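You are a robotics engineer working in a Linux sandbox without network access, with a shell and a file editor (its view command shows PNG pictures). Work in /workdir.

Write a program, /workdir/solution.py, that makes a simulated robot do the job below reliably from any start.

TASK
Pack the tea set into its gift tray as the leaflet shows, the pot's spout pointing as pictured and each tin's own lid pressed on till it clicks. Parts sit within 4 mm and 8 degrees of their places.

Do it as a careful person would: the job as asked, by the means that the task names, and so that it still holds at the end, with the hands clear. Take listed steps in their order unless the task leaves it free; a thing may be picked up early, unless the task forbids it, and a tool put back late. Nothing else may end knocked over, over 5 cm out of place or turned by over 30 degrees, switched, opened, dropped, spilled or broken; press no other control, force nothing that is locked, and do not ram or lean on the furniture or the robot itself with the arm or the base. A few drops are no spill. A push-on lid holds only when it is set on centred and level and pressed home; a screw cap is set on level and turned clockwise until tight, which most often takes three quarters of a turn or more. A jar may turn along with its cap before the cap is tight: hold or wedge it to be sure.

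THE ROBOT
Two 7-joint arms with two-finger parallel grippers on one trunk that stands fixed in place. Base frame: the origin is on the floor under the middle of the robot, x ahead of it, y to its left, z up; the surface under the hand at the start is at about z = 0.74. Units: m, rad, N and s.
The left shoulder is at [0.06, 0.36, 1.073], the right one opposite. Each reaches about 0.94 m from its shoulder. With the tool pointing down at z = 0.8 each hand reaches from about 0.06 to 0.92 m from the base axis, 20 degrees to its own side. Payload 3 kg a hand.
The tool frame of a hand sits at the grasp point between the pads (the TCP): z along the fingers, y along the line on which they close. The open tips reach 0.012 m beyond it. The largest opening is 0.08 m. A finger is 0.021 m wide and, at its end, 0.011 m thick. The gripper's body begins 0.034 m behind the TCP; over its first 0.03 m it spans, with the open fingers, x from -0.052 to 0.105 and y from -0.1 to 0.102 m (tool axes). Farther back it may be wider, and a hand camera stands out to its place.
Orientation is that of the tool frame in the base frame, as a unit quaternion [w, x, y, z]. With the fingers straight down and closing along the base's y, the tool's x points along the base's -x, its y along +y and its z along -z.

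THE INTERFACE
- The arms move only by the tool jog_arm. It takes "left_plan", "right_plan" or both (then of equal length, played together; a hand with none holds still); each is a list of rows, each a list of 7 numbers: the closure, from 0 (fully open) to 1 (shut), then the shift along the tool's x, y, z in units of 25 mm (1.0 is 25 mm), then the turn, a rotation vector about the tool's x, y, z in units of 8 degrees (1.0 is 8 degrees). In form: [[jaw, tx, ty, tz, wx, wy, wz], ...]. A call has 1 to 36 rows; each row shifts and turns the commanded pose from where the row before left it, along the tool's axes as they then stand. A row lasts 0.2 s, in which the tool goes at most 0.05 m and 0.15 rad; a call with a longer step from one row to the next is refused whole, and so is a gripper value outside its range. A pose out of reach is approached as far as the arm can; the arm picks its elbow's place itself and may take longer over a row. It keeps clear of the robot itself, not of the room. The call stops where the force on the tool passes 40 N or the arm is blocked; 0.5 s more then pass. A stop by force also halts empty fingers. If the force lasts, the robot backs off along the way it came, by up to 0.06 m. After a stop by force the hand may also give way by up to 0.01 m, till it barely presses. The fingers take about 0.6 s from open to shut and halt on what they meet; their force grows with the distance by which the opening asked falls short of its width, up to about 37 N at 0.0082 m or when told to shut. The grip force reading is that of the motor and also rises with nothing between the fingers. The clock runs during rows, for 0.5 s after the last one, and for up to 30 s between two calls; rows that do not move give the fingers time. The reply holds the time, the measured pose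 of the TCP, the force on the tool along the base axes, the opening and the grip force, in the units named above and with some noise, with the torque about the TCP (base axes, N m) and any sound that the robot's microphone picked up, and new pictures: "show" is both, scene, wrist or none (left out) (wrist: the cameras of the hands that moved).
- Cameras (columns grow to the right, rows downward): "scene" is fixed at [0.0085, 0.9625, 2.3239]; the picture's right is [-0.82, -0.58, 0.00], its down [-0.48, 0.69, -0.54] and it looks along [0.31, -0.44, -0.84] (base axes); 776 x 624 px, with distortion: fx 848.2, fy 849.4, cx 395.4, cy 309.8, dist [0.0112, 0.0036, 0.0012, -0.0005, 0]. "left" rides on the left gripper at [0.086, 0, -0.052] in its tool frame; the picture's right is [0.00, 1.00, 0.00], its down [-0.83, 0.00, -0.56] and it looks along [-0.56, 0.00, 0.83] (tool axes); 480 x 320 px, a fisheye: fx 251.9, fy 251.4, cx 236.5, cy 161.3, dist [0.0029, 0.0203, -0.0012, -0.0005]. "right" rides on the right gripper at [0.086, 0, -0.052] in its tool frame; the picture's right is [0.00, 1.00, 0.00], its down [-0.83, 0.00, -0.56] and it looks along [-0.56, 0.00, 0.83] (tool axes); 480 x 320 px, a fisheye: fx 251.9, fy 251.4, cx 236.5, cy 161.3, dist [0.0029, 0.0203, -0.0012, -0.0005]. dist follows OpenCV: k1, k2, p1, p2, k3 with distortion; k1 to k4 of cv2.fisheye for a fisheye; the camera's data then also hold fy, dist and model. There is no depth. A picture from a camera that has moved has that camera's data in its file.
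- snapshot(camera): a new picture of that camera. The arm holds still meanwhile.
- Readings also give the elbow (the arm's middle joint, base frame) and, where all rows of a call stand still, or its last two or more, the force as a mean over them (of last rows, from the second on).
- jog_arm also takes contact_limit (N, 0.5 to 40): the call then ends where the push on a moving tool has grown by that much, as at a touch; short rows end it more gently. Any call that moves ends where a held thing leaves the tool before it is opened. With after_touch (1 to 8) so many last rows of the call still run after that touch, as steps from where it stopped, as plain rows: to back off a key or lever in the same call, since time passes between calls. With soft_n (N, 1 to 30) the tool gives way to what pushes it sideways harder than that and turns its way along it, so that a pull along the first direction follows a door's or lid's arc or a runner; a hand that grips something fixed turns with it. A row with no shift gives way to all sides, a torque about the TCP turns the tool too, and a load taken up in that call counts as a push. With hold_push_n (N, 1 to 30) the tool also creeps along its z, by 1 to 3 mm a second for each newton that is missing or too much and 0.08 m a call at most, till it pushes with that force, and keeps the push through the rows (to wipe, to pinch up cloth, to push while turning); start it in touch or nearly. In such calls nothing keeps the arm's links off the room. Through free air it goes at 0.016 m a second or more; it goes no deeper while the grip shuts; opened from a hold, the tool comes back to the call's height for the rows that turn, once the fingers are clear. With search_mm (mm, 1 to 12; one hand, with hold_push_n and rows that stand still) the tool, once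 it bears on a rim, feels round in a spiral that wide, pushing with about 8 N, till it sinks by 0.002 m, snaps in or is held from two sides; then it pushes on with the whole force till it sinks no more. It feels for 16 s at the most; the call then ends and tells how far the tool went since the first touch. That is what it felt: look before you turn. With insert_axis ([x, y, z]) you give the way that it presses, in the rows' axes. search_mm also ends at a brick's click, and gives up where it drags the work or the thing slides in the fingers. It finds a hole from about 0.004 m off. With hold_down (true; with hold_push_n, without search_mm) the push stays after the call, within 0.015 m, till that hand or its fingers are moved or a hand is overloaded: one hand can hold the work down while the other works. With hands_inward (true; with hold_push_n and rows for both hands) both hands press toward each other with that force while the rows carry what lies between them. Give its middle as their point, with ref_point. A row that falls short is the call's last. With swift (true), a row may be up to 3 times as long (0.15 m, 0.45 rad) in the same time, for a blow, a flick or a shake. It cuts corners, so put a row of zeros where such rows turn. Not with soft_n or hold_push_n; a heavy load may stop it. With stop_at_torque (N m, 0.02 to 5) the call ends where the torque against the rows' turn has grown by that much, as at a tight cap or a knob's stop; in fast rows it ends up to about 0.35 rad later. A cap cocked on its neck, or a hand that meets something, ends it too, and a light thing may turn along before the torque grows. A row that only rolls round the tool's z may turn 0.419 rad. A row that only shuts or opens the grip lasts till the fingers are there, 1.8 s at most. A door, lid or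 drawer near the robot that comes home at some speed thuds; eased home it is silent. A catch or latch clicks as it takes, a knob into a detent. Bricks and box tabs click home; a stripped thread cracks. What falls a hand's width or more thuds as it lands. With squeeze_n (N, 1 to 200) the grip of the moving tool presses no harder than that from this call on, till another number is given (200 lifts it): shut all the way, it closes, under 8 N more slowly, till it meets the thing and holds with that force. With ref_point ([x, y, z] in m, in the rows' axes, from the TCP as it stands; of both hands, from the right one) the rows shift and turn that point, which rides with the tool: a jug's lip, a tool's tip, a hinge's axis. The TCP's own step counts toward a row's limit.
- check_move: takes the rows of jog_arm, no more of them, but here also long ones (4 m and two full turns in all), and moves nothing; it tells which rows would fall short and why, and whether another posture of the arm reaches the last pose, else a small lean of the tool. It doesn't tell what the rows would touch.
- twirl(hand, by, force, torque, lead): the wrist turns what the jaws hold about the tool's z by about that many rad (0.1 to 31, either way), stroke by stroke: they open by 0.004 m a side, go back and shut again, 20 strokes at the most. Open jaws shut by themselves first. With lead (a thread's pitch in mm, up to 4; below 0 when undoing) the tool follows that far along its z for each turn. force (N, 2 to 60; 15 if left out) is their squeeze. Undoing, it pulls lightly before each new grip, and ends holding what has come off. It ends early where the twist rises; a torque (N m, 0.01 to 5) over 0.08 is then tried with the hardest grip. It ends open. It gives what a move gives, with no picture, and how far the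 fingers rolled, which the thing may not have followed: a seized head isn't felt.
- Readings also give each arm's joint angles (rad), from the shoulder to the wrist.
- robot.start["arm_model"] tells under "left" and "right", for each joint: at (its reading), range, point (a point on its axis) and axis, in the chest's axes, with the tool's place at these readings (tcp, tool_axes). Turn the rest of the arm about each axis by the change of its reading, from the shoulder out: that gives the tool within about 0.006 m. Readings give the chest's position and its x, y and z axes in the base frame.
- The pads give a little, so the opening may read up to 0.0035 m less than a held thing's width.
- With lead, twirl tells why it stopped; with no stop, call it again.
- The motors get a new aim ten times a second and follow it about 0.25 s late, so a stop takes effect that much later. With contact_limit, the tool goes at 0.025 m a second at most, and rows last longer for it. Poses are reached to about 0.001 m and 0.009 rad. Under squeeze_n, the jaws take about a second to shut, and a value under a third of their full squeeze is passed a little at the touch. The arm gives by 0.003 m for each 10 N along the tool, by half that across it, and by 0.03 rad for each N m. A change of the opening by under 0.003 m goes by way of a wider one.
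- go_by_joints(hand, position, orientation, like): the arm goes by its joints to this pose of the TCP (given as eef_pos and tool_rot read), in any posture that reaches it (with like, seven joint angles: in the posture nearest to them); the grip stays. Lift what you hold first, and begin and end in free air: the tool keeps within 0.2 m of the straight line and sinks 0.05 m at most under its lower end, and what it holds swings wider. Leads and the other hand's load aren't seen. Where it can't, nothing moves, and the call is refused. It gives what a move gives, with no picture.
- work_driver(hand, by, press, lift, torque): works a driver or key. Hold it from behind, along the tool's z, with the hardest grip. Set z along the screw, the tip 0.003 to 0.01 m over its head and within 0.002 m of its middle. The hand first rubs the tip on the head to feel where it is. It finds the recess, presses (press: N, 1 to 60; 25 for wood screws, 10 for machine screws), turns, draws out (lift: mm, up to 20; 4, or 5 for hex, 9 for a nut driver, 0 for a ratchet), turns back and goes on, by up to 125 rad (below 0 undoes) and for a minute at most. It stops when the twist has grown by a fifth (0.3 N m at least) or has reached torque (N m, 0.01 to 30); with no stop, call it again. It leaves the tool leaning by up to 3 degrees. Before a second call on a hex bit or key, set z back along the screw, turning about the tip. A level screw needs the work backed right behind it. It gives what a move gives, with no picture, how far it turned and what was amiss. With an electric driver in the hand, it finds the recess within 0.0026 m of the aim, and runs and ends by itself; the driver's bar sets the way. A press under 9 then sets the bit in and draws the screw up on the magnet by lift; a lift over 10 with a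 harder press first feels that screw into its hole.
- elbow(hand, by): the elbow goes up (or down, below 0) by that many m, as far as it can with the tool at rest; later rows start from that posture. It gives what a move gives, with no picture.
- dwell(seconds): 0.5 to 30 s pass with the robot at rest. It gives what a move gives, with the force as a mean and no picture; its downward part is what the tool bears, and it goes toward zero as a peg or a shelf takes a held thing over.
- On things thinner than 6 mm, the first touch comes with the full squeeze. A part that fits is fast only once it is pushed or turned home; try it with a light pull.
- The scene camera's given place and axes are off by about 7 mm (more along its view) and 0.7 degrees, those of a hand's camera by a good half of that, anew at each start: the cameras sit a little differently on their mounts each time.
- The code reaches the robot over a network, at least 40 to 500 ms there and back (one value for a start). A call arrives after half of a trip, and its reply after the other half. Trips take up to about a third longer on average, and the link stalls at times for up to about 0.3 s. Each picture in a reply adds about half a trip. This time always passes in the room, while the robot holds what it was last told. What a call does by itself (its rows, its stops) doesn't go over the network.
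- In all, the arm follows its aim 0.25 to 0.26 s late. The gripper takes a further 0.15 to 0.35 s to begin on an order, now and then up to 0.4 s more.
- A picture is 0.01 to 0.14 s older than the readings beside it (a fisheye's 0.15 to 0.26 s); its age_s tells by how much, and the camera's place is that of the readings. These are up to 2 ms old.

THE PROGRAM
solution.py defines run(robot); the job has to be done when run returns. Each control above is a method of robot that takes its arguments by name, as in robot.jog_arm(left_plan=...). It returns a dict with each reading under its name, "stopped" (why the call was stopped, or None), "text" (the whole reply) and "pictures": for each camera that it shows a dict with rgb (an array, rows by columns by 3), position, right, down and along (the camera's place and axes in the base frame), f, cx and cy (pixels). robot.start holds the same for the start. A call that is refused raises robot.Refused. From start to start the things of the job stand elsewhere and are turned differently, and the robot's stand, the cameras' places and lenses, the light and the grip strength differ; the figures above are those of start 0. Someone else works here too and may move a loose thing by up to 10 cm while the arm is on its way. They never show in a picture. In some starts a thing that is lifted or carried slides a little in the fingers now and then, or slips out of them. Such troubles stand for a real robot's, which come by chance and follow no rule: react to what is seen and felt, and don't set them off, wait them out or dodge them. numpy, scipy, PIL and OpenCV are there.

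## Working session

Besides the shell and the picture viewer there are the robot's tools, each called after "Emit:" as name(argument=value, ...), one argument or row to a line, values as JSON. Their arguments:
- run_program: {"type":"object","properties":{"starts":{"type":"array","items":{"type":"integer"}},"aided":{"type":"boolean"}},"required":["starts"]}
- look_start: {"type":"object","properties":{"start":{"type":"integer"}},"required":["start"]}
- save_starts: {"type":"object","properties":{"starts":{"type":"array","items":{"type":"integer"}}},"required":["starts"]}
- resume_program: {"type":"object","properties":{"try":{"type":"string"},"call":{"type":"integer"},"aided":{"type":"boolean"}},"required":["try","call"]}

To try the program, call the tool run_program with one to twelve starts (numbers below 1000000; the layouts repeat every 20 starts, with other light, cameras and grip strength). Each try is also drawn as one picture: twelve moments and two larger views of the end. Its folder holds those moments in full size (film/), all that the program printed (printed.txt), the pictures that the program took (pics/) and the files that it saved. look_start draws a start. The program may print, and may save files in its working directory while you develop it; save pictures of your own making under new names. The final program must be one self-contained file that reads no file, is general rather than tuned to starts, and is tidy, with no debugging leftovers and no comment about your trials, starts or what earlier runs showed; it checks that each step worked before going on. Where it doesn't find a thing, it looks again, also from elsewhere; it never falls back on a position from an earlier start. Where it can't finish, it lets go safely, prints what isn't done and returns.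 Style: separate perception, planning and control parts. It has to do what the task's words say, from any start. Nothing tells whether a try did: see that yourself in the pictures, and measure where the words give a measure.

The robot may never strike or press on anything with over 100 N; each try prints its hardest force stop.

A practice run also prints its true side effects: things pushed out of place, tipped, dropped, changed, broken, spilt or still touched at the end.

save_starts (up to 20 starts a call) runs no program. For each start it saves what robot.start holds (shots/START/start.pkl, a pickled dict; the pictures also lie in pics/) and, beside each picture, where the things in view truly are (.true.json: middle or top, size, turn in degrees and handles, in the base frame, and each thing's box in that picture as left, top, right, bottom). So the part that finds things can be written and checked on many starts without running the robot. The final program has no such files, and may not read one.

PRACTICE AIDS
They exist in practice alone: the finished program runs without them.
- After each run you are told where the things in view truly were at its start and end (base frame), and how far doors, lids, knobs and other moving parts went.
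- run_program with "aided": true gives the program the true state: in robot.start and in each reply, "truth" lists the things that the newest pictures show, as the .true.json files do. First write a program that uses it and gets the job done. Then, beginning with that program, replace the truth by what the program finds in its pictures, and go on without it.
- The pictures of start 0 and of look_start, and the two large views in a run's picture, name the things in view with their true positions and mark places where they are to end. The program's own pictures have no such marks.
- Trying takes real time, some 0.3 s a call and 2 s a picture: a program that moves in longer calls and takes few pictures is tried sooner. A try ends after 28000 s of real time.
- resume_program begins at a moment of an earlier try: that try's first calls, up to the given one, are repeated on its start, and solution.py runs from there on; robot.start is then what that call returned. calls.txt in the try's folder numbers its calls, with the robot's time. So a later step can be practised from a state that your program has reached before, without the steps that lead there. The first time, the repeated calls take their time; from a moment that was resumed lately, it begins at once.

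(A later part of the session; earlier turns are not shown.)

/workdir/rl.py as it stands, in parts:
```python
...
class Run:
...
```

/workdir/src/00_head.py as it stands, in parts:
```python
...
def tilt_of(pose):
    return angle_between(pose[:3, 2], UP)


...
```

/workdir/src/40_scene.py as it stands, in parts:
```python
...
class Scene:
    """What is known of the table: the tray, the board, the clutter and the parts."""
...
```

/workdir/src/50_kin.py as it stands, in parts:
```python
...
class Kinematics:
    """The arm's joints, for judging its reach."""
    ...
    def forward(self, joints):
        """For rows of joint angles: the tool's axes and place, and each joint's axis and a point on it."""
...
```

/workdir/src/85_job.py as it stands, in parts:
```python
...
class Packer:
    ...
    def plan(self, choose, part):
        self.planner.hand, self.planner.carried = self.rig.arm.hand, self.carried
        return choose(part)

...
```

```bash
cd /workdir; for s in 505 514 501; do echo "#### $s"; grep -A26 "CHAOS drop scoop" runs/017_start$s/dev.txt | grep -v "elbow\|track\|== " | cut -c1-170; done
```

```text
#### 505
1376    CHAOS drop scoop [0.54 0.23] pitch -27
1376    SETBACK Slipped test drop
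1400    seated jug True (0.6,-0.3,-0.0) tilt 0.0 yaw -0.4
1400    review jug v117 0.74 moved (0.4,-0.1,-0.0) tilt 0 err(0.7,-0.5,0.1) tilt 0/0 yaw 1
1400    seated redT True (1.3,1.3,0.0) tilt 0.0 yaw 2.8
1400    review redT v117 0.63 moved (0.1,-0.7,-0.0) tilt 0 err(0.5,-0.1,3.1) tilt 0/0 yaw 2
1400    seated greenT True (2.0,1.0,-0.0) tilt 0.0 yaw 2.5
1400    review greenT v117 0.79 moved (0.2,-1.5,-0.0) tilt 0 err(0.5,-0.7,3.1) tilt 0/0 yaw 1
1400    seated blackT True (2.0,1.2,-0.0) tilt 0.0 yaw 2.2
1400    review blackT v117 0.68 moved (-0.1,-1.2,-0.0) tilt 0 err(1.0,-0.6,3.1) tilt 0/0 yaw 2
1414    examine scoop v119 [0.6  0.19] 0.64 tilt 178 err(-0.7,-0.9,1.2) tilt 178/180 yaw 1
1443    review scoop v121 0.88 moved (0.6,0.9,-0.2) tilt 172 err(-0.2,0.0,1.0) tilt 172/180 yaw 1
1446    move scoop left SPOT [ 0.44 -0.02] from [0.6 0.2] pitch 8>8 head -96>174 w 24.2 gaps (7.0,7.0)
1457    refit scoop v123 0.85 moved (-0.3,-0.0,0.1) tilt 176 err(-0.4,-0.0,1.1) tilt 176/180 yaw 1
1461    feel touched True miss (1.3,-1.4,5.5) F [0.1, 0.0, -0.6]
1461    SETBACK Bumped the fingers met something on their way down to the scoop
1485    seated jug True (-0.1,-1.2,0.0) tilt 0.0 yaw -1.3
1485    review jug v124 0.67 moved (-0.9,0.7,0.0) tilt 0 err(-0.2,0.2,0.2) tilt 0/0 yaw -0
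1486    seated redT True (1.0,0.9,0.0) tilt 0.0 yaw 2.8
1486    review redT v124 0.67 moved (-0.4,0.2,0.0) tilt 0 err(0.1,-0.8,3.1) tilt 0/0 yaw 2
1486    seated greenT True (1.7,0.8,0.0) tilt 0.0 yaw 2.5
#### 514
1558    CHAOS drop scoop [ 0.54 -0.06] pitch 39
1558    SETBACK Slipped test drop
1574    seated redT True (0.0,1.0,0.0) tilt 0.0 yaw -1.6
1574    review redT v122 0.59 moved (-0.8,2.4,-2.1) tilt 0 err(-0.9,0.3,2.6) tilt 0/0 yaw 2
1574    seated greenT True (-1.2,-0.5,0.0) tilt 0.0 yaw 0.8
1574    review greenT v122 0.78 moved (-0.1,0.6,-0.0) tilt 0 err(-0.3,-0.3,2.6) tilt 0/0 yaw -0
1574    seated blackT True (0.1,-1.5,-0.0) tilt 0.0 yaw -1.0
1574    review blackT v122 0.61 moved (-0.5,-0.2,-0.0) tilt 0 err(-0.2,0.4,2.6) tilt 0/0 yaw 1
1589    examine scoop v124 [ 0.52 -0.08] 0.58 tilt 8 err(21.9,6.2,-8.1) tilt 8/180 yaw 0
1604    examine scoop v126 [0.75 0.03] 0.17 tilt 67 err(260.2,109.7,-17.7) tilt 67/180 yaw 74
1618    examine scoop v128 [ 0.75 -0.13] 0.27 tilt 59 err(275.9,-65.1,-30.1) tilt 59/180 yaw 76
1634    examine scoop v130 [ 0.75 -0.26] 0.00  
1656    review scoop v132 0.75 moved (-24.0,-3.0,7.8) tilt 130 err(-2.1,3.2,-0.4) tilt 130/180 yaw 1
1662    move scoop right SPOT [ 0.6  -0.22] from [ 0.47 -0.09] pitch 0>0 head -163>107 w 21.7 gaps (7.0,7.0)
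1677    refit scoop v134 0.74 moved (0.1,-0.6,0.5) tilt 138 err(-2.0,2.6,0.1) tilt 138/180 yaw 0
1683    feel touched True miss (-1.4,-0.3,1.8) F [-0.3, -0.4, 0.4]
1688    grip w 24.6 f 12.7
1704    held scoop v135 0.47 moved (1.1,-2.5,1.6) tilt 130 err(2.3,-1.7,1.1) tilt 130/171 yaw 0
1710    feel touched True miss (-0.3,-0.3,16.8) F [0.3, -0.8, 0.7]
1740    review scoop v136 0.77 moved (-1.5,1.7,-4.9) tilt 144 err(2.9,0.1,-1.1) tilt 144/180 yaw -0
1745    move scoop right SPOT [ 0.64 -0.33] from [ 0.6  -0.22] pitch 0>0 head 107>17 w 24.1 gaps (7.0,7.0)
1758    refit scoop v138 0.86 moved (-2.9,-0.9,1.6) tilt 176 err(-0.0,-0.8,0.6) tilt 176/180 yaw -0
#### 501
1588    CHAOS drop scoop [ 0.61 -0.06] pitch 41
1588    SETBACK Slipped test drop
1610    seated jug True (-0.3,0.7,0.0) tilt 0.0 yaw 0.7
1610    review jug v152 0.59 moved (0.3,-0.2,0.0) tilt 0 err(-0.5,0.8,-0.6) tilt 0/0 yaw -1
1610    seated redT True (1.3,0.4,0.0) tilt 0.0 yaw 0.8
1610    review redT v152 0.71 moved (0.1,-0.1,0.0) tilt 0 err(-0.5,0.3,2.3) tilt 0/0 yaw -0
1610    seated greenT True (-0.5,-0.9,0.0) tilt 0.0 yaw -0.8
1610    review greenT v152 0.75 moved (-0.4,-0.3,0.0) tilt 0 err(0.4,0.1,2.3) tilt 0/0 yaw 0
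1610    seated blackT True (-1.1,0.1,0.0) tilt 0.0 yaw 1.7
1610    review blackT v152 0.59 moved (-0.8,0.7,0.0) tilt 0 err(-0.4,0.8,2.3) tilt 0/0 yaw 1
1637    examine scoop v154 [ 0.65 -0.06] 0.64 tilt 177 err(-0.2,1.1,0.6) tilt 177/180 yaw -0
1661    review scoop v156 0.85 moved (0.1,0.0,0.3) tilt 178 err(-0.2,1.2,0.9) tilt 178/180 yaw -0
1668    move scoop right SPOT [ 0.49 -0.27] from [ 0.65 -0.09] pitch 16>16 head 72>-18 w 22.4 gaps (7.0,7.0)
1681    refit scoop v158 0.87 moved (-0.0,-0.2,-0.1) tilt 178 err(-0.2,1.0,0.8) tilt 178/180 yaw -0
1684    feel touched False miss (1.0,-0.2,0.4) F [-0.7, -0.3, 0.0]
1689    reply {'squeeze_n': 15} stopped in row 1 (right hand): the held thing left the tool; the commanded pose is now the measured one heard None F [-0.2, 0.5, 0.6] at (
1689    SETBACK Slipped the part has left the fingers
1712    seated redT True (1.4,0.7,0.0) tilt 0.0 yaw 1.3
1712    review redT v159 0.52 moved (0.2,-0.1,-0.0) tilt 0 err(-0.3,0.1,2.3) tilt 0/0 yaw 0
1712    seated greenT True (-0.6,-0.6,0.0) tilt 0.0 yaw -0.8
1712    review greenT v159 0.68 moved (0.2,0.1,-0.0) tilt 0 err(0.6,0.3,2.3) tilt 0/0 yaw 0
1712    seated blackT True (-0.5,1.1,0.0) tilt 0.0 yaw 1.4
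```

```bash
cd /workdir && grep -B12 -A8 "SETBACK Bumped stopped" runs/017_start504/dev.txt runs/017_start518/dev.txt -h | cut -c1-260
```

```text
 960    track v73 True (-1.2,0.9,0.1) yaw -89.6
 960    seated greenT True (-0.9,1.6,-0.0) tilt 0.0 yaw -1.2
 960    review greenT v73 0.61 moved (0.0,0.4,-0.0) tilt 0 err(-0.7,1.4,0.5) tilt 0/0 yaw 1
 972    examine blackT v75 [ 0.72 -0.16] 0.70 tilt 90 err(-0.3,-0.0,0.5) tilt 90/90 yaw 0
 973 == advance blackT
 986    review blackT v77 0.70 moved (0.1,0.2,-0.0) tilt 90 err(-0.3,0.2,0.5) tilt 90/90 yaw 0
 990    move blackT right SPOT [ 0.62 -0.1 ] from [ 0.71 -0.17] pitch -30>60 head 50>176 w 37.2 gaps (7.0,7.0)
 998    refit blackT v79 0.65 moved (-0.2,-0.1,0.1) tilt 90 err(-0.5,0.1,0.5) tilt 90/90 yaw 0
1002    feel touched False miss (-0.5,0.7,0.5) F [0.4, 0.8, -0.4]
1006    grip w 36.7 f 13.3
1012    elbow right 0.12>0.02 [-0.4  0.9  0.6  1.9 -0.6  0.1 -0.4] [ 0.   0.8  0.3  1.9  0.8  0.1 -1.5]
1025    reply {'contact_limit': 5} stopped in row 4 (right hand): the arm was blocked (forearm on something outside); the commanded pose is now the measured one heard None F [0.4, 0.0, 1.0] at (613.8,-100.9,816.8) w 36.7
1025    SETBACK Bumped stopped in row 4 (right hand): the arm was blocked (forearm on something outside)
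1029 == set_aside
1031    elbow right 0.18>0.18 [ 1.5  1.  -0.9  2.3  0.5 -0.5 -2.4] [ 1.4  1.  -0.8  2.3  0.6 -0.6 -2.5]
1048    held blackT v80 0.77 moved (0.1,-0.1,0.5) tilt 0 err(0.7,-0.5,-0.0) tilt 0/0 yaw -5
1053    feel touched True miss (-0.1,1.7,16.3) F [1.0, 0.0, 0.2]
1058 == look_around [ 0.61 -0.1   0.82]
1064    elbow right 0.11>0.03 [ 1.1  0.6 -0.8  1.8  0.6  1.2 -0. ] [ 0.6  0.5 -0.3  1.9  0.2  1.1  0.2]
1068 == advance blackT
1082    review blackT v83 0.77 moved (0.3,0.2,0.0) tilt 0 err(-0.1,0.2,0.5) tilt 0/0 yaw -1
--
1463    refit blackT v117 0.35 moved (0.9,0.6,0.0) tilt 0 err(1.0,1.1,2.3) tilt 0/0 yaw 1
1463    seated blackT True (-0.5,1.8,0.0) tilt 0.0 yaw 2.0
1463 == advance scoop
1475    review scoop v118 0.86 moved (-0.1,0.3,-0.4) tilt 0 err(1.0,0.2,-1.2) tilt 0/0 yaw 0
1476    move scoop right final from [ 0.39 -0.07] pitch 0>0 head 92>90 w 26.0 gaps (7.0,5.0)
1484    refit scoop v120 0.83 moved (0.2,0.0,0.0) tilt 0 err(1.2,0.2,-1.2) tilt 0/0 yaw 0
1487    feel touched False miss (-0.6,1.1,-0.8) F [0.2, 0.0, 0.5]
1492    grip w 25.6 f 12.4
1504    held scoop v121 0.70 moved (-0.3,-0.6,0.2) tilt 1 err(1.2,0.3,-0.4) tilt 1/1 yaw 0
1504    track v121 True (0.0,0.4,-0.2) yaw -89.8
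1511    feel touched True miss (0.6,-0.3,9.0) F [-0.2, -0.2, 0.7]
1513    reply {} stopped in row 1 (right hand): the force on the tool passed its limit at 40 N (the readings are from after the stop); the commanded pose is now the measured one heard None F [0.1, 0.1, 0.5] at (391.2,108.1,783.5) w 32.7
1513    SETBACK Bumped stopped in row 1 (right hand): the force on the tool passed its limit at 40 N (the readings are from after the stop)
1516 == set_aside
1528    held scoop v122 0.00 moved (0.2,-0.0,-0.0) tilt 1 err(145.8,-161.3,-2.2) tilt 1/0 yaw 1
1534    feel touched True miss (1.0,0.7,10.9) F [-0.2, 0.3, 0.4]
1540 == look_around [0.39 0.11 0.78]
1561    track v123 True (-0.9,-1.0,0.8) yaw -89.7
1561    review redT v123 0.61 moved (0.0,0.0,0.0) tilt 0 err(0.9,0.4,2.9) tilt 0/0 yaw 1
1561    seated greenT True (-1.1,0.5,-0.0) tilt 0.0 yaw 1.3
1561    review greenT v123 0.77 moved (-0.7,-0.2,-0.0) tilt 0 err(-1.0,0.1,2.9) tilt 0/0 yaw 1
```

```bash
cd /workdir && cat > a93.py <<'E'
from rl import *
r=Run('017_start504'); k=Kinematics(r.L['start'],'right')
for t,c,h,pose,j,el,w in r.L['joints']:
    if 1003<t<1060:
        R,p,ax,pts=k.forward(np.array([j])); print('%.0f'%t,pose[:3,3],'lean %.0f'%(180-tilt_of(pose)),'j',np.round(j,1),'elbow',np.round(el,2),'j5',pts[0,4],'j7',pts[0,6])
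sv=r.L['survey']; sc=Scene(sv['tray']); xy=sc.plan.xy[sv['leaflet']]; print(xy.min(0),xy.max(0))
E
python a93.py; ls runs/017_start504/film | head -20; grep -h "SETBACK Slipped the" -B4 runs/01[2-7]_*/dev.txt | grep " move " | awk '{print $3}' | cut -c1-4 | sort | uniq -c
```

```text
1006 [ 0.71 -0.17  0.78] lean 30 j [-0.4  0.9  0.6  1.9 -0.6  0.1 -0.4] elbow [ 0.35 -0.43  1.21] j5 [ 0.57 -0.29  0.92] j7 [ 0.68 -0.21  0.86]
1012 [ 0.71 -0.17  0.78] lean 30 j [ 0.   0.8  0.3  1.9  0.8  0.1 -1.5] elbow [ 0.34 -0.33  1.24] j5 [ 0.57 -0.2   0.95] j7 [ 0.67 -0.21  0.86]
1021 [ 0.62 -0.1   0.81] lean 60 j [ 1.4  1.1 -0.8  2.2  0.5 -0.5 -2.4] elbow [ 0.16 -0.06  1.15] j5 [ 0.41 -0.14  0.86] j7 [ 0.53 -0.09  0.86]
1025 [ 0.61 -0.1   0.82] lean 60 j [ 1.5  1.1 -0.8  2.3  0.5 -0.6 -2.4] elbow [ 0.15 -0.06  1.16] j5 [ 0.4  -0.15  0.86] j7 [ 0.53 -0.09  0.87]
1028 [ 0.61 -0.1   0.86] lean 60 j [ 1.5  1.  -0.9  2.3  0.5 -0.5 -2.4] elbow [ 0.15 -0.07  1.19] j5 [ 0.4  -0.14  0.9 ] j7 [ 0.53 -0.1   0.91]
1029 [ 0.61 -0.1   0.86] lean 60 j [ 1.5  1.  -0.9  2.3  0.5 -0.5 -2.4] elbow [ 0.15 -0.07  1.19] j5 [ 0.4  -0.14  0.9 ] j7 [ 0.53 -0.1   0.91]
1031 [ 0.61 -0.1   0.86] lean 60 j [ 1.4  1.  -0.8  2.3  0.6 -0.6 -2.5] elbow [ 0.16 -0.07  1.2 ] j5 [ 0.4  -0.14  0.9 ] j7 [ 0.53 -0.1   0.91]
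1043 [ 0.61 -0.07  0.81] lean 60 j [ 0.5  1.2 -0.5  1.   1.   2.   0.5] elbow [ 0.36 -0.23  1.11] j5 [ 0.72 -0.16  0.98] j7 [ 0.69 -0.11  0.86]
1045 [ 0.61 -0.07  0.79] lean 60 j [ 0.5  1.3 -0.5  0.9  1.   2.   0.5] elbow [ 0.36 -0.23  1.1 ] j5 [ 0.72 -0.16  0.97] j7 [ 0.69 -0.11  0.84]
1046 [ 0.61 -0.07  0.79] lean 60 j [ 0.5  1.3 -0.5  0.9  1.   2.   0.5] elbow [ 0.36 -0.23  1.1 ] j5 [ 0.72 -0.16  0.97] j7 [ 0.69 -0.11  0.84]
1048 [ 0.61 -0.07  0.79] lean 60 j [ 0.5  1.3 -0.5  0.9  1.   2.   0.5] elbow [ 0.36 -0.23  1.1 ] j5 [ 0.72 -0.16  0.97] j7 [ 0.69 -0.11  0.84]
1050 [ 0.61 -0.07  0.79] lean 60 j [ 0.5  1.3 -0.5  0.9  1.   2.   0.5] elbow [ 0.36 -0.24  1.09] j5 [ 0.72 -0.16  0.96] j7 [ 0.69 -0.11  0.84]
1053 [ 0.61 -0.07  0.78] lean 60 j [ 0.5  1.3 -0.5  0.9  1.   2.   0.5] elbow [ 0.36 -0.24  1.09] j5 [ 0.72 -0.16  0.95] j7 [ 0.69 -0.11  0.83]
1055 [ 0.61 -0.07  0.78] lean 60 j [ 0.5  1.3 -0.5  0.9  1.   2.   0.5] elbow [ 0.36 -0.24  1.09] j5 [ 0.72 -0.16  0.95] j7 [ 0.69 -0.11  0.83]
1058 [ 0.61 -0.07  0.83] lean 60 j [ 0.5  1.2 -0.5  1.   1.   2.   0.5] elbow [ 0.36 -0.23  1.12] j5 [ 0.72 -0.17  1.  ] j7 [ 0.69 -0.11  0.88]
[ 0.82 -0.14] [1.11 0.56]
00_0s.png
01_42s.png
02_120s.png
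03_184s.png
04_268s.png
05_386s.png
06_600s.png
07_830s.png
08_1026s.png
09_1203s.png
10_1480s.png
11_1669s.png
      8 scoo
```

View /workdir/runs/017_start504/film.png

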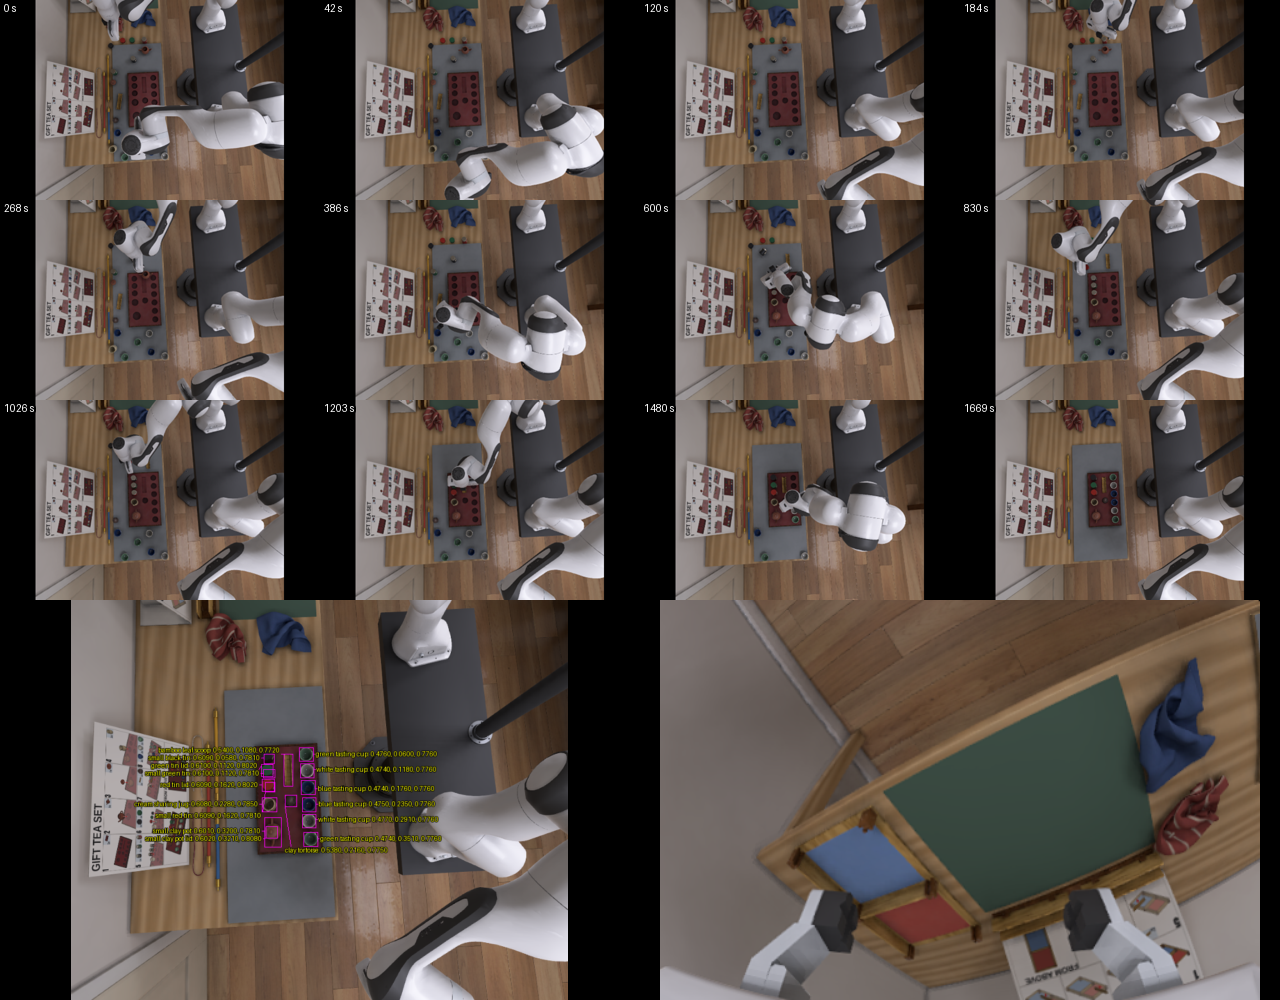

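```bash
cd /workdir; ls; wc -l src/*; cat build.sh; cat src/50_kin.py
```

```text
a1.py
a10.py
a11.py
a12.py
a13.py
a14.py
a15.py
a16.py
a17.py
a18.py
a19.py
a2.py
a20.py
a21.py
a22.py
a23.py
a24.py
a25.py
a26.py
a27.py
a28.py
a29.py
a3.py
a30.py
a31.py
a32.py
a33.py
a34.py
a35.py
a36.py
a37.py
a4.py
a40.py
a41.py
a42.py
a43.py
a44.py
a45.py
a46.py
a5.py
a50.py
a51.py
a52.py
a53.py
a54.py
a55.py
a56.py
a57.py
a58.py
a59.py
a6.py
a60.py
a61.py
a62.py
a63.py
a64.py
a7.py
a70.py
a71.py
a72.py
a73.py
a74.py
a75.py
a76.py
a77.py
a78.py
a79.py
a8.py
a80.py
a81.py
a82.py
a83.py
a84.py
a85.py
a86.py
a9.py
a90.py
a91.py
a92.py
a93.py
build.sh
cache
cal13.pkl
cal_dev.py
chaos_tail.py
col1.py
col2.py
col3.py
coldata.py
colem.py
collect_tail.py
ctl_explore.py
dev.py
dev_tail.py
e1.py
e2.py
e3.py
e4.py
e5.py
e6.py
e7.py
e8.py
ed.py
ev1.py
ev2.py
final.py
geo.py
lib.py
montage.py
o1.txt
o2.txt
pics
prof.py
recal.py
rl.py
runs
sh1.py
sh2.py
shape_dev.py
shots
solution.py
src
src_bak1
src_bak2
src_bak3
src_bak4
src_bak5
src_bak6
src_bak7
start0
t1.py
t10.py
t11.py
t12.py
t13.py
t14.py
t2.py
t3.py
t4.py
t5.py
t6.py
t7.py
t7a.txt
t7a_old.txt
t7b.txt
t7b_old.txt
t8.py
t9.py
v
    88 src/00_head.py
    74 src/15_colour.py
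   180 src/20_shapes.py
    74 src/25_set.py
   178 src/30_view.py
   138 src/33_tray.py
   290 src/35_fit.py
    42 src/37_leaflet.py
   281 src/40_scene.py
   112 src/50_kin.py
    72 src/52_room.py
   310 src/55_moves.py
   256 src/70_arm.py
   167 src/80_scout.py
   280 src/85_job.py
  2542 total
#!/bin/bash
# build.sh [dev]  -> solution.py
cd /workdir; cat src/*.py > solution.py; [ "$1" = dev ] && cat dev_tail.py >> solution.py; [ -n "$2" ] && cat $2 >> solution.py
python -c "exec(open('/workdir/solution.py').read(),{'__name__':'s'})" && wc -l solution.py

# ======================================================================================
# Planning: reach
# ======================================================================================

DOWN = np.diag([-1.0, 1.0, -1.0])  # fingers down, closing along y, the camera on the robot's side


def attitude(heading, pitch=0.0):
    """The tool's axes at that heading; a positive pitch raises the camera's side of the hand."""
    return turn("z", heading) @ turn("y", pitch) @ DOWN


def lean_of(pose):
    """The rotation vector by which the tool leans from straight down."""
    return Rotation.from_matrix(swing(-UP, pose[:3, 2])).as_rotvec()


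def wrist_of(poses):
    return poses[..., :3, 3] - 0.21 * poses[..., :3, 2]


class Kinematics:
    """The arm's joints, for judging its reach."""

    STRETCHED = 0.47  # the elbow's angle when the arm is straight
    KEEP_OFF = 0.31  # the least distance of the wrist from the column under either shoulder

    def __init__(self, start, hand):
        model = start["arm_model"][hand]
        chest = pose_of(np.array(start["chest axes"], float).T, start["chest position"])
        self.side = 1 if hand == "left" else -1
        self.zero = np.array(model["at"])
        self.limits = np.array(model["range"]).T
        self.points = apply(chest, np.array(model["point"]))
        self.axes = unit(np.array(model["axis"]) @ chest[:3, :3].T)
        self.tool = chest @ pose_of(Rotation.from_matrix(np.array(model["tool_axes"]).T).as_matrix(), model["tcp"])
        self.shoulder, self.other_shoulder = self.points[0], self.points[0] * (1, -1, 1)
        self.rest = pose_of(attitude(30 * self.side), self.shoulder + (0.26, 0.34 * self.side, 0.03))

    def bearing(self, points):
        return heading_of(points - self.shoulder)

    def roll(self, poses):
        """The hand's heading apart from its lean, unwound to lie within the travel of the last joint."""
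        middle = self.bearing(poses[..., :3, 3]) - 45 * self.side
        heading = np.degrees(np.arctan2(-poses[..., 1, 0] - poses[..., 0, 1], poses[..., 1, 1] - poses[..., 0, 0]))
        return middle + wrapped(heading - middle)

    def glide(self, start, goal, fine=False):
        """Poses from start to goal, straight but for skirting the shoulders, rolling the way the last joint allows."""
        lean0, lean1, roll0, roll1 = lean_of(start), lean_of(goal), self.roll(start), self.roll(goal)
        degrees = max(abs(roll1 - roll0), np.degrees(np.linalg.norm(lean1 - lean0)))
        distance = np.linalg.norm((goal - start)[:3, 3])
        count = 1 + int(degrees / 8 + distance / 0.015 if fine else max(degrees / 36, distance / 0.18))
        poses = np.array([pose_of(Rotation.from_rotvec(lean0 + t * (lean1 - lean0)).as_matrix()
                                  @ attitude(roll0 + t * (roll1 - roll0)), start[:3, 3] + t * (goal - start)[:3, 3])
                          for t in np.arange(1, count + 1) / count])
        for shoulder in (self.shoulder, self.other_shoulder):
            away = (wrist_of(poses[:-1]) - shoulder) * (1, 1, 0)
            lacking = self.KEEP_OFF + 0.025 - np.linalg.norm(away, axis=1, keepdims=True)
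            poses[:-1, :3, 3] += unit(away) * np.clip(lacking, 0, None) * (distance > 0.1)
        return list(poses)

    def forward(self, joints):
        """For rows of joint angles: the tool's axes and place, and each joint's axis and a point on it."""
        rotation, shift = np.tile(np.eye(3), (len(joints), 1, 1)), np.zeros((len(joints), 3))
        axes, points = [], []
        for axis, point, angle in zip(self.axes, self.points, (joints - self.zero).T[..., None, None]):
            axes.append(rotation @ axis)
            points.append(rotation @ point + shift)
            cross = np.array([[0, -axis[2], axis[1]], [axis[2], 0, -axis[0]], [-axis[1], axis[0], 0]])
            rotation = rotation @ (np.eye(3) + np.sin(angle) * cross + (1 - np.cos(angle)) * (cross @ cross))
            shift = points[-1] - rotation @ point
        return rotation @ self.tool[:3, :3], rotation @ self.tool[:3, 3] + shift, np.stack(axes, 1), np.stack(points, 1)

    def plain_posture(self, poses):
        """Rough joint angles for poses, with the elbow up and in line with the hand."""
        bearing = np.radians(self.bearing(poses[:, :3, 3]))
        joints = np.tile([0, 0.4, 0, 1.9, 0, 0.85, 0], (len(poses), 1))
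        joints[:, 0] = -self.side * bearing
        joints[:, 6] = self.side * (np.radians(self.roll(poses)) - bearing)
        return joints

    def solve(self, poses):
        """For each pose, with the elbow up: the angle (rad) that the tightest joint has left, or -1 out of reach."""
        poses = np.asarray(poses)
        joints = self.plain_posture(poses)
        ease = np.array([1, 1, 0.4, 1, 1, 1, 1])
        left = np.arange(len(poses))
        for _ in range(25):
            rotations, places, axes, points = self.forward(joints[left])
            spin = np.cross(rotations, poses[left, :3, :3], axis=1).sum(-1) / 2
            miss = np.c_[poses[left, :3, 3] - places, 0.3 * spin]
            columns = np.dstack([np.cross(axes, places[:, None] - points), 0.3 * axes]) * ease[:, None]
            gram = columns.transpose(0, 2, 1) @ columns + 2e-4 * np.eye(6)
            step = (columns @ np.linalg.solve(gram, miss[..., None]))[..., 0] * ease
            joints[left] += step / np.maximum(1, abs(step).max(1, keepdims=True) / 0.35)
            joints[:, 3] = np.maximum(joints[:, 3], self.STRETCHED)
            left = left[np.linalg.norm(miss, axis=1) > 2 * MM]
            if not len(left):
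                break
        spare = np.minimum(joints - self.limits[0], self.limits[1] - joints)
        spare[:, 3] = np.minimum(spare[:, 3], joints[:, 3] - self.STRETCHED)
        spare[:, 5] = np.minimum(spare[:, 5], joints[:, 5])
        spare[left] = -1.0
        room = np.linalg.norm((wrist_of(poses) - self.other_shoulder)[:, :2], axis=1) - self.KEEP_OFF
        return np.minimum(spare.min(1), 3 * room)

    def reaches(self, point, pitches=(0,)):
        """Whether the hand gets to a point with its fingers down, or at one of the given pitches."""
        return (self.solve([pose_of(attitude(self.bearing(point), pitch), point) for pitch in pitches]) > 0.1).any()
```

```bash
cd /workdir; cat src/55_moves.py
```

```text
# ======================================================================================
# Planning: moves
# ======================================================================================

MOST_LEAN, PRESSING_LEAN = 62, 25  # degrees of the fingers from straight down: at all, and to press a lid on
MOST_ROLL = 13  # degrees of the closing line from level
FINGER_GAP = 3 * MM  # the least by which each open finger stands off a part
HALF_FINGER, TIPS, FINGER_LENGTH = 11.5 * MM, 12.5 * MM, 43.5 * MM  # half its width; its end beyond the TCP; free length
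HAND_CORNERS = np.c_[corners_of(np.r_[PALM_BOXES, finger_boxes(0)]).reshape(-1, 3), np.ones(88)]


@dataclass
class Move:
    """One hand takes a part and sets it down at the target pose."""
    part: Part
    hand: str
    held: np.ndarray  # the part's pose in the tool frame
    width: float
    gaps: tuple  # how far each finger stands off, when taking and when leaving
    target: np.ndarray
    final: bool  # whether the target is the part's place in the tray

    @property
    def snaps(self):
        """Whether the move is to end with the click of a lid."""
        return self.final and self.part.clicks


def slant_costs(ups, most_lean=MOST_LEAN):
    """For upward directions in tool axes: a cost for the hand's lean and its closing line's; infinite past bounds."""
    lean = np.degrees(np.arccos(np.clip(-ups[..., 2], -1, 1)))
    roll = np.degrees(np.arcsin(np.clip(abs(ups[..., 1]), 0, 1)))
    return np.where((lean < most_lean) & (roll < MOST_ROLL), lean / 12 + roll / 3, np.inf)


def room_costs(room):
    return np.where(room > 0, np.interp(room, (2, 4, 6, 10), (3, 1.2, 0.5, 0)), np.inf)


def reach_costs(body, tools):
    """A cost that grows as a joint nears its limit, at the poses or on the way down to them."""
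    spare = body.solve(np.r_[tools, pose_of(position=0.06 * UP) @ tools]).reshape(2, -1).min(0)
    return np.where(spare > 0.04, np.interp(spare, (0.04, 0.15, 0.4), (4, 1.5, 0)), np.inf)


def repeat_costs(tools, failed):
    """A cost for each likeness to a tool pose that has failed."""
    return sum(1.5 * np.exp(-((tools - pose)[:, :3] ** 2 @ (3, 3, 3, 1000)).sum(1)) for pose in failed)


def grasp_attitudes(shape, pose):
    """Tool axes, in the shape's frame, that close across its axis, and those that close along it."""
    tilted = tilt_of(pose) > 3
    level = heading_of(np.cross(UP, pose[2, :3])) % 10 if tilted else 0
    headings = (0, 180) if shape.long else np.arange(0, 360, 10) + level
    pitches = np.arange(-180, 180, 5) if tilted else (0, -10, 10, -20, 20, -30, 30, 45)
    across = Rotation.from_euler("ZY", list(itertools.product(headings, pitches)), degrees=True).as_matrix() @ DOWN
    ends = list(itertools.product(headings, (-90, 90)))
    along = Rotation.from_euler("ZX", ends, degrees=True).as_matrix() @ DOWN
    return [rotations[np.isfinite(slant_costs(pose[2, :3] @ rotations))] for rotations in (across, along)]


def widest_passed(x, y, past, ups):
    """How far aside the points lie that the fingers pass on their way straight down, for each of some grasps.

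    The points are in tool axes, with 'past' telling how far the tips end beyond them; 'ups' is the upright.
    """
    x_first, y_first = x + past * (ups[:, :1] / ups[:, 2:]), y + past * (ups[:, 1:2] / ups[:, 2:])
    passed = (past > 0) & (np.minimum(x, x_first) < HALF_FINGER) & (np.maximum(x, x_first) > -HALF_FINGER)
    return (np.maximum(abs(y), abs(y_first)) * passed).max(1)


def in_tool_axes(points, rotations):
    """The points' x, y and z for each of some attitudes of the tool."""
    return np.moveaxis(points.astype(np.float32) @ rotations.astype(np.float32), -1, 0)


def firm_grasps(shape, pose):
    """The grasps that suit a shape at that pose: tool poses in the shape's frame, their widths and their costs."""
    across, along = grasp_attitudes(shape, pose)
    kinds = [(across, *grip) for grip in shape.grips] + [(along, shape.height / 2, 5 * MM)] * shape.is_tin
    tools, widths, costs = [], [], []
    for rank, (rotations, height, depth) in enumerate(kinds):
        x, y, z = in_tool_axes(shape.cloud - height * UP, rotations)
        past = TIPS - depth - z
        swept = (abs(x) < HALF_FINGER) & (past > 0)
        bearing = swept & (abs(x) < 6 * MM) & (abs(z) < 4 * MM)
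        near, far = (y * swept).max(1), (-y * swept).max(1)
        good = ((np.maximum(near, far) < (abs(y) * bearing).max(1) + 1.5 * MM) & (abs(near - far) < 1.5 * MM)
                & (past.max(1) < FINGER_LENGTH) & (near + far < OPENING - 4 * FINGER_GAP)
                & (widest_passed(x, y, past, pose[2, :3] @ rotations) < near + 5 * MM))
        tools += [pose_of(rotation, height * UP - depth * rotation[:, 2]) for rotation in rotations[good]]
        widths.append((near + far)[good])
        costs.append(rank + abs(rotations[good, 2, 0]))
    return np.reshape(tools, (-1, 4, 4)), np.concatenate(widths), np.concatenate(costs)


def first_touch(x, y, past):
    """Where a pad closing from +y meets points: its y, the touch's x and 'past', and the steepness of the flank."""
    reach = np.where((abs(x) < HALF_FINGER) & (past > 0), y, -1)
    side = reach.max(1)
    touched = reach > side[:, None] - 0.7 * MM
    flank = np.where((abs(x) < HALF_FINGER + 5 * MM) & (past > -5 * MM), y, -1).max(1) - side
    return side, np.c_[(x * touched).sum(1), (past * touched).sum(1)] / touched.sum(1)[:, None], flank / (5 * MM)


def pinches(shape, pose):
    """Grasps from all round above that hold by friction alone, for a part that lies too awkwardly for a firm one."""
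    headings = heading_of(pose[:3, 0]) + (np.array([0, 180]) if shape.long else np.arange(0, 360, 12))
    angles = list(itertools.product(headings, range(-60, 61, 12), (0, -10, 10)))
    rotations = pose[:3, :3].T @ Rotation.from_euler("ZYX", angles, degrees=True).as_matrix() @ DOWN
    rotations = rotations[np.isfinite(slant_costs(pose[2, :3] @ rotations))]
    across, y, z = in_tool_axes(shape.cloud - shape.centre, rotations)
    tools, widths, costs = [], [], []
    asides = (0, -15, 15, -30, 30) if shape.long else (0, -7, 7)
    for aside, depth in MM * np.array(list(itertools.product(asides, (3, 8, 14)))):
        x, past = across - aside, TIPS - depth - z
        (near, one, steep), (far, other, also_steep) = first_touch(x, y, past), first_touch(x, -y, past)
        width, middle = near + far, (near - far) / 2
        slope = np.max([steep, also_steep, np.linalg.norm(one - other, axis=1) / np.maximum(width, MM)], axis=0)
        good = ((slope < 0.45) & (np.maximum(one, other)[:, 1] < 19 * MM) & (past.max(1) < FINGER_LENGTH)
                & (width > 9 * MM) & (width < OPENING - 4 * FINGER_GAP)
                & (widest_passed(x, y - middle[:, None], past, pose[2, :3] @ rotations) < width / 2 + 5 * MM))
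        tools += [pose_of(rotation, shape.centre + rotation @ (aside, offset, -depth))
                  for rotation, offset in zip(rotations[good], middle[good])]
        widths.append(width[good])
        costs.append(10 * slope[good] + (abs(aside) + depth) / (5 * MM))
    return np.reshape(tools, (-1, 4, 4)), np.concatenate(widths), np.concatenate(costs)


def stances_of(part, all_round):
    """The rotations in which to set a part down, with their costs: upright, or at least more nearly so.

    From a slight lean a part rights itself. It leans the way it does now, or any way if 'all_round'.
    """
    tilt = tilt_of(part.pose)
    slight = [lean for lean in (12, 24, 36) if lean < 0.8 * part.shape.tipping]
    steep = [lean for lean in (60, 90, 100) if 35 < tilt - lean < 2 * MOST_LEAN - 10]
    axes = [unit(np.cross(UP, part.pose[2, :3]))] if 1 < tilt < 170 else radial(np.arange(0, 360, 60))
    if all_round:
        leans = [*itertools.product(radial(np.arange(0, 360, 30)), slight), *itertools.product(axes, steep)]
    else:
        leans = itertools.product(axes, [lean for lean in slight if 35 < tilt - lean < 2 * MOST_LEAN] + steep)
    return [(np.eye(3), 0)] + [(turn(axis, -lean), lean / (2.5 if all_round else 5)) for axis, lean in leans]


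def distinct(poses):
    """The indices of the different poses, and for each pose its number among those."""
    keys = poses[:, :3].round(4).reshape(-1, 12) @ np.sqrt(np.arange(2, 14))
    return np.unique(keys.round(9), return_index=True, return_inverse=True)[1:]


class Planner:
    """Chooses the next move: straight into the tray if it can, else by way of a free spot on the board."""

    def __init__(self, scene, bodies):
        self.scene, self.bodies = scene, bodies
        self.hand = None  # the one that is out over the table
        self.carried = None  # the move whose part is in that hand
        self.failed = {hand: [] for hand in bodies}  # tool poses of moves that came to nothing

    def takes(self, part, terrain, grasps_of=firm_grasps):
        """The grasps for which there is room and reach where the part lies, with their widths, costs and margins."""
        if self.carried:
            return [np.array([value]) for value in (inverse(self.carried.held), self.carried.width, 0, 2)]
        grasps, widths, costs = grasps_of(part.shape, part.pose)
        sag = (part.cloud[:, 2] - self.scene.ground(part.cloud)).min()
        sag = 0 if self.scene.on_tray(part) else np.clip(sag, -3 * MM, 3 * MM)
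        tools = shifted(part.pose, -sag * UP) @ grasps
        room = terrain.room(tools, widths + 2 * FINGER_GAP)
        costs = costs + slant_costs(tools[:, 2, :3]) + room_costs(room)
        usable = room > 0
        if usable.any():
            usable[usable] = np.any([np.isfinite(reach_costs(body, tools[usable])) for body in self.bodies.values()], 0)
        return [values[usable] for values in (grasps, widths, costs, room)]

    def pairings(self, part, grasps, costs, targets, penalties, final):
        """Indices of targets and of grasps that keep the hand above the board, and their costs; the cheapest first."""
        levels, which = np.unique(targets[:, 2].round(6), axis=0, return_inverse=True)
        rows = levels @ grasps
        slants = slant_costs(rows[..., :3], PRESSING_LEAN if final and part.clicks else MOST_LEAN)
        slants[np.min([rows @ corner for corner in HAND_CORNERS], axis=0) < self.scene.board_top + MM] = np.inf
        least = np.full(len(levels), np.inf)
        np.minimum.at(least, which, penalties)
        best = (costs[:, None] + slants + least).min(1)
        kept = np.argsort(best)[:min(np.isfinite(best).sum(), 3_000_000 // len(targets))]
        fronts = grasps[kept, :3, 0]
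        alike = targets[:, :3, :3].reshape(-1, 9) @ ((fronts @ part.pose[:3, :3].T)[..., None] * fronts[:, None]).reshape(-1, 9).T
        pairs = (costs[kept] + slants[kept].T)[which] + penalties[:, None] + 0.2 * (1 - alike)
        order = np.flatnonzero(np.isfinite(pairs))
        order = order[np.argsort(pairs.flat[order])[:30000]]
        target, grasp = np.unravel_index(order, pairs.shape)
        return target, kept[grasp], pairs.flat[order]

    def best_move(self, part, targets, penalties, final, grasps_of=firm_grasps):
        """The cheapest pairing of a grasp and a target for which there is room and reach at both ends."""
        terrain = Terrain(self.scene, self.scene.known(but=[part]))
        grasps, widths, costs, rooms = self.takes(part, terrain, grasps_of)
        if not len(grasps) or not len(targets):
            return None
        pairings = self.pairings(part, grasps, costs, targets, penalties, final)
        for first in range(0, len(pairings[0]), 3000):
            target, grasp, total = (values[first:first + 3000] for values in pairings)
            leaving = targets[target] @ grasps[grasp]
            index, back = distinct(leaving)
            room = terrain.room(leaving[index], widths[grasp][index] + 2 * FINGER_GAP)[back]
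            total = total + room_costs(room)
            fitting = np.argsort(total)[:(room > 0).sum()]
            for group in np.split(fitting, [300]):
                hand, best = self.best_reach(part.pose @ grasps[grasp[group]], leaving[group], total[group])
                if hand:
                    k = group[best]
                    gaps = [FINGER_GAP + (margin - 2) * MM / 2 for margin in (rooms[grasp[k]], room[k])]
                    held, width = inverse(grasps[grasp[k]]), widths[grasp[k]]
                    return Move(part, hand, held, width, gaps, targets[target[k]], final)
        return None

    def best_reach(self, taking, leaving, costs):
        """The hand and the index of the pair of tool poses that cost least with reach counted in, or Nones."""
        best, least = (None, None), np.inf
        if len(costs):
            tools = np.r_[taking, leaving]
            index, back = distinct(tools)
            for hand in [self.hand] if self.carried else HANDS:
                extra = reach_costs(self.bodies[hand], tools[index]) + repeat_costs(tools[index], self.failed[hand])
                total = costs + extra[back].reshape(2, -1).sum(0) + 0.8 * (hand != self.hand)
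                if total.min() < least:
                    best, least = (hand, total.argmin()), total.min()
        return best

    def into_tray(self, part):
        goal = self.scene.goal(part)
        if any(overlapping(Solid(part.shape, goal), other) for other in self.scene.known(but=[part, part.base])):
            return None
        targets = np.array([spun(goal, angle) for angle in range(0, 360, part.shape.period or 10)])
        return self.best_move(part, targets, np.zeros(len(targets)), final=True)

    def free_spots(self, part, terrain, shun):
        """Places on the board that have room, and that a hand which can pack the part reaches; with their costs."""
        scene, plan = self.scene, self.scene.plan
        heights = terrain.heights[2]
        level = abs(heights - scene.board_top) < MM
        inset, clear = (cv2.distanceTransform(mask.astype(np.uint8), cv2.DIST_L2, 3) * plan.cell
                        for mask in (level, heights < scene.board_top + MM))
        goal = scene.goal(part)[:3, 3]
        costs = 50 * np.clip(0.08 - clear, 0, None) + 3 * np.linalg.norm(plan.xy - goal[:2], axis=-1)
        costs[inset < part.shape.cloud[:, 1].max() + 12 * MM] = np.inf
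        for point in shun:
            costs += 60 * np.clip(0.12 - np.linalg.norm(plan.xy - point[:2], axis=-1), 0, None)
        packers = [body for body in self.bodies.values() if body.reaches(goal + 0.03 * UP, (0, 15, 30))]
        spots = []
        while len(spots) < 20 and np.isfinite(costs.min()):
            cost, spot = costs.min(), np.r_[plan.xy.reshape(-1, 2)[costs.argmin()], scene.board_top]
            costs[np.linalg.norm(plan.xy - spot[:2], axis=-1) < 0.035] = np.inf
            if any(body.reaches(spot + 0.03 * UP) for body in packers):
                spots.append((spot, cost))
        return spots

    def onto_board(self, part, shun=()):
        """A move that leaves a part at a free spot: more nearly upright if it can, else as it lies."""
        options = [(firm_grasps, stances_of(part, False), shun), (pinches, stances_of(part, True), shun)]
        if tilt_of(part.pose) > 30:
            as_it_lies = [(part.pose[:3, :3], 0)], [*shun, part.middle]
            options += [(firm_grasps, *as_it_lies), (pinches, *as_it_lies)]
        return next(filter(None, (self.to_free_spot(part, *option) for option in options)), None)

    def to_free_spot(self, part, grasps_of, stances, shun):
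        scene, shape = self.scene, part.shape
        terrain = Terrain(scene, scene.known(but=[part]))
        wanted = heading_of(scene.goal(part)[:3, 0])
        spare = 4 * MM if self.carried else 0  # the fingers may reach past a part that has slid in them
        spots, targets, penalties = self.free_spots(part, terrain, shun), [], []
        for (stance, penalty), angle in itertools.product(stances, range(-180, 180, 20)):
            rotation = turn("z", wanted + angle) @ stance
            points = (shape.cloud - shape.centre) @ rotation.T
            for spot, cost in spots:
                if abs(terrain.heights[10][scene.plan.index(spot + points[:150])] - scene.board_top).max() < MM:
                    targets.append(placed(shape, rotation, spot + (spare - points[:, 2].min()) * UP))
                    penalties.append(cost + penalty + abs(wrapped(angle, shape.period or 1)) / 90)
        return self.best_move(part, np.array(targets), np.array(penalties), False, grasps_of)

    def hemmed_in_by(self, part):
        """A part beside the tray that could hardly be taken once this one is packed, if there is one."""
        packed = [other for other in self.scene.known(but=[part]) if not self.scene.astray(other)]
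        goal = self.scene.goal(part)
        for other in self.scene.around(goal[:3, 3], [part, *packed], 0.16):
            coming = Solid(part.shape, shifted(goal, 8 * MM * unit(other.middle - goal[:3, 3]) + 3 * MM * UP))
            before, after = Terrain(self.scene, packed), Terrain(self.scene, [*packed, coming])
            if not len(self.takes(other, after)[0]) and len(self.takes(other, before)[0]):
                return other
        return None

    def next_move(self, part):
        """The move that brings a part nearer to being packed, which may be to clear another out of its way."""
        scene = self.scene
        places = scene.goal(part)[:3, 3], part.middle
        later = self.hemmed_in_by(part)
        move = later and self.onto_board(later, shun=[places[0], later.middle]) or self.into_tray(part)
        neighbours = [other for place in places for other in scene.around(place, [part], 0.11) if scene.astray(other)]
        neighbours.sort(key=lambda other: min(np.linalg.norm(other.middle - place) for place in places))
        upright = tilt_of(part.pose) < 10
        if move is None and not any(scene.on_tray(other) for other in neighbours):
            move = self.onto_board(part, shun=[part.middle] if upright else [])
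        if not upright:  # it may be wedged against a packed part
            neighbours += [other for other in scene.around(part.middle, [part], 0.045) if not scene.covered(other)]
        for other in neighbours:
            move = move or self.onto_board(other, shun=places)
        return move
```

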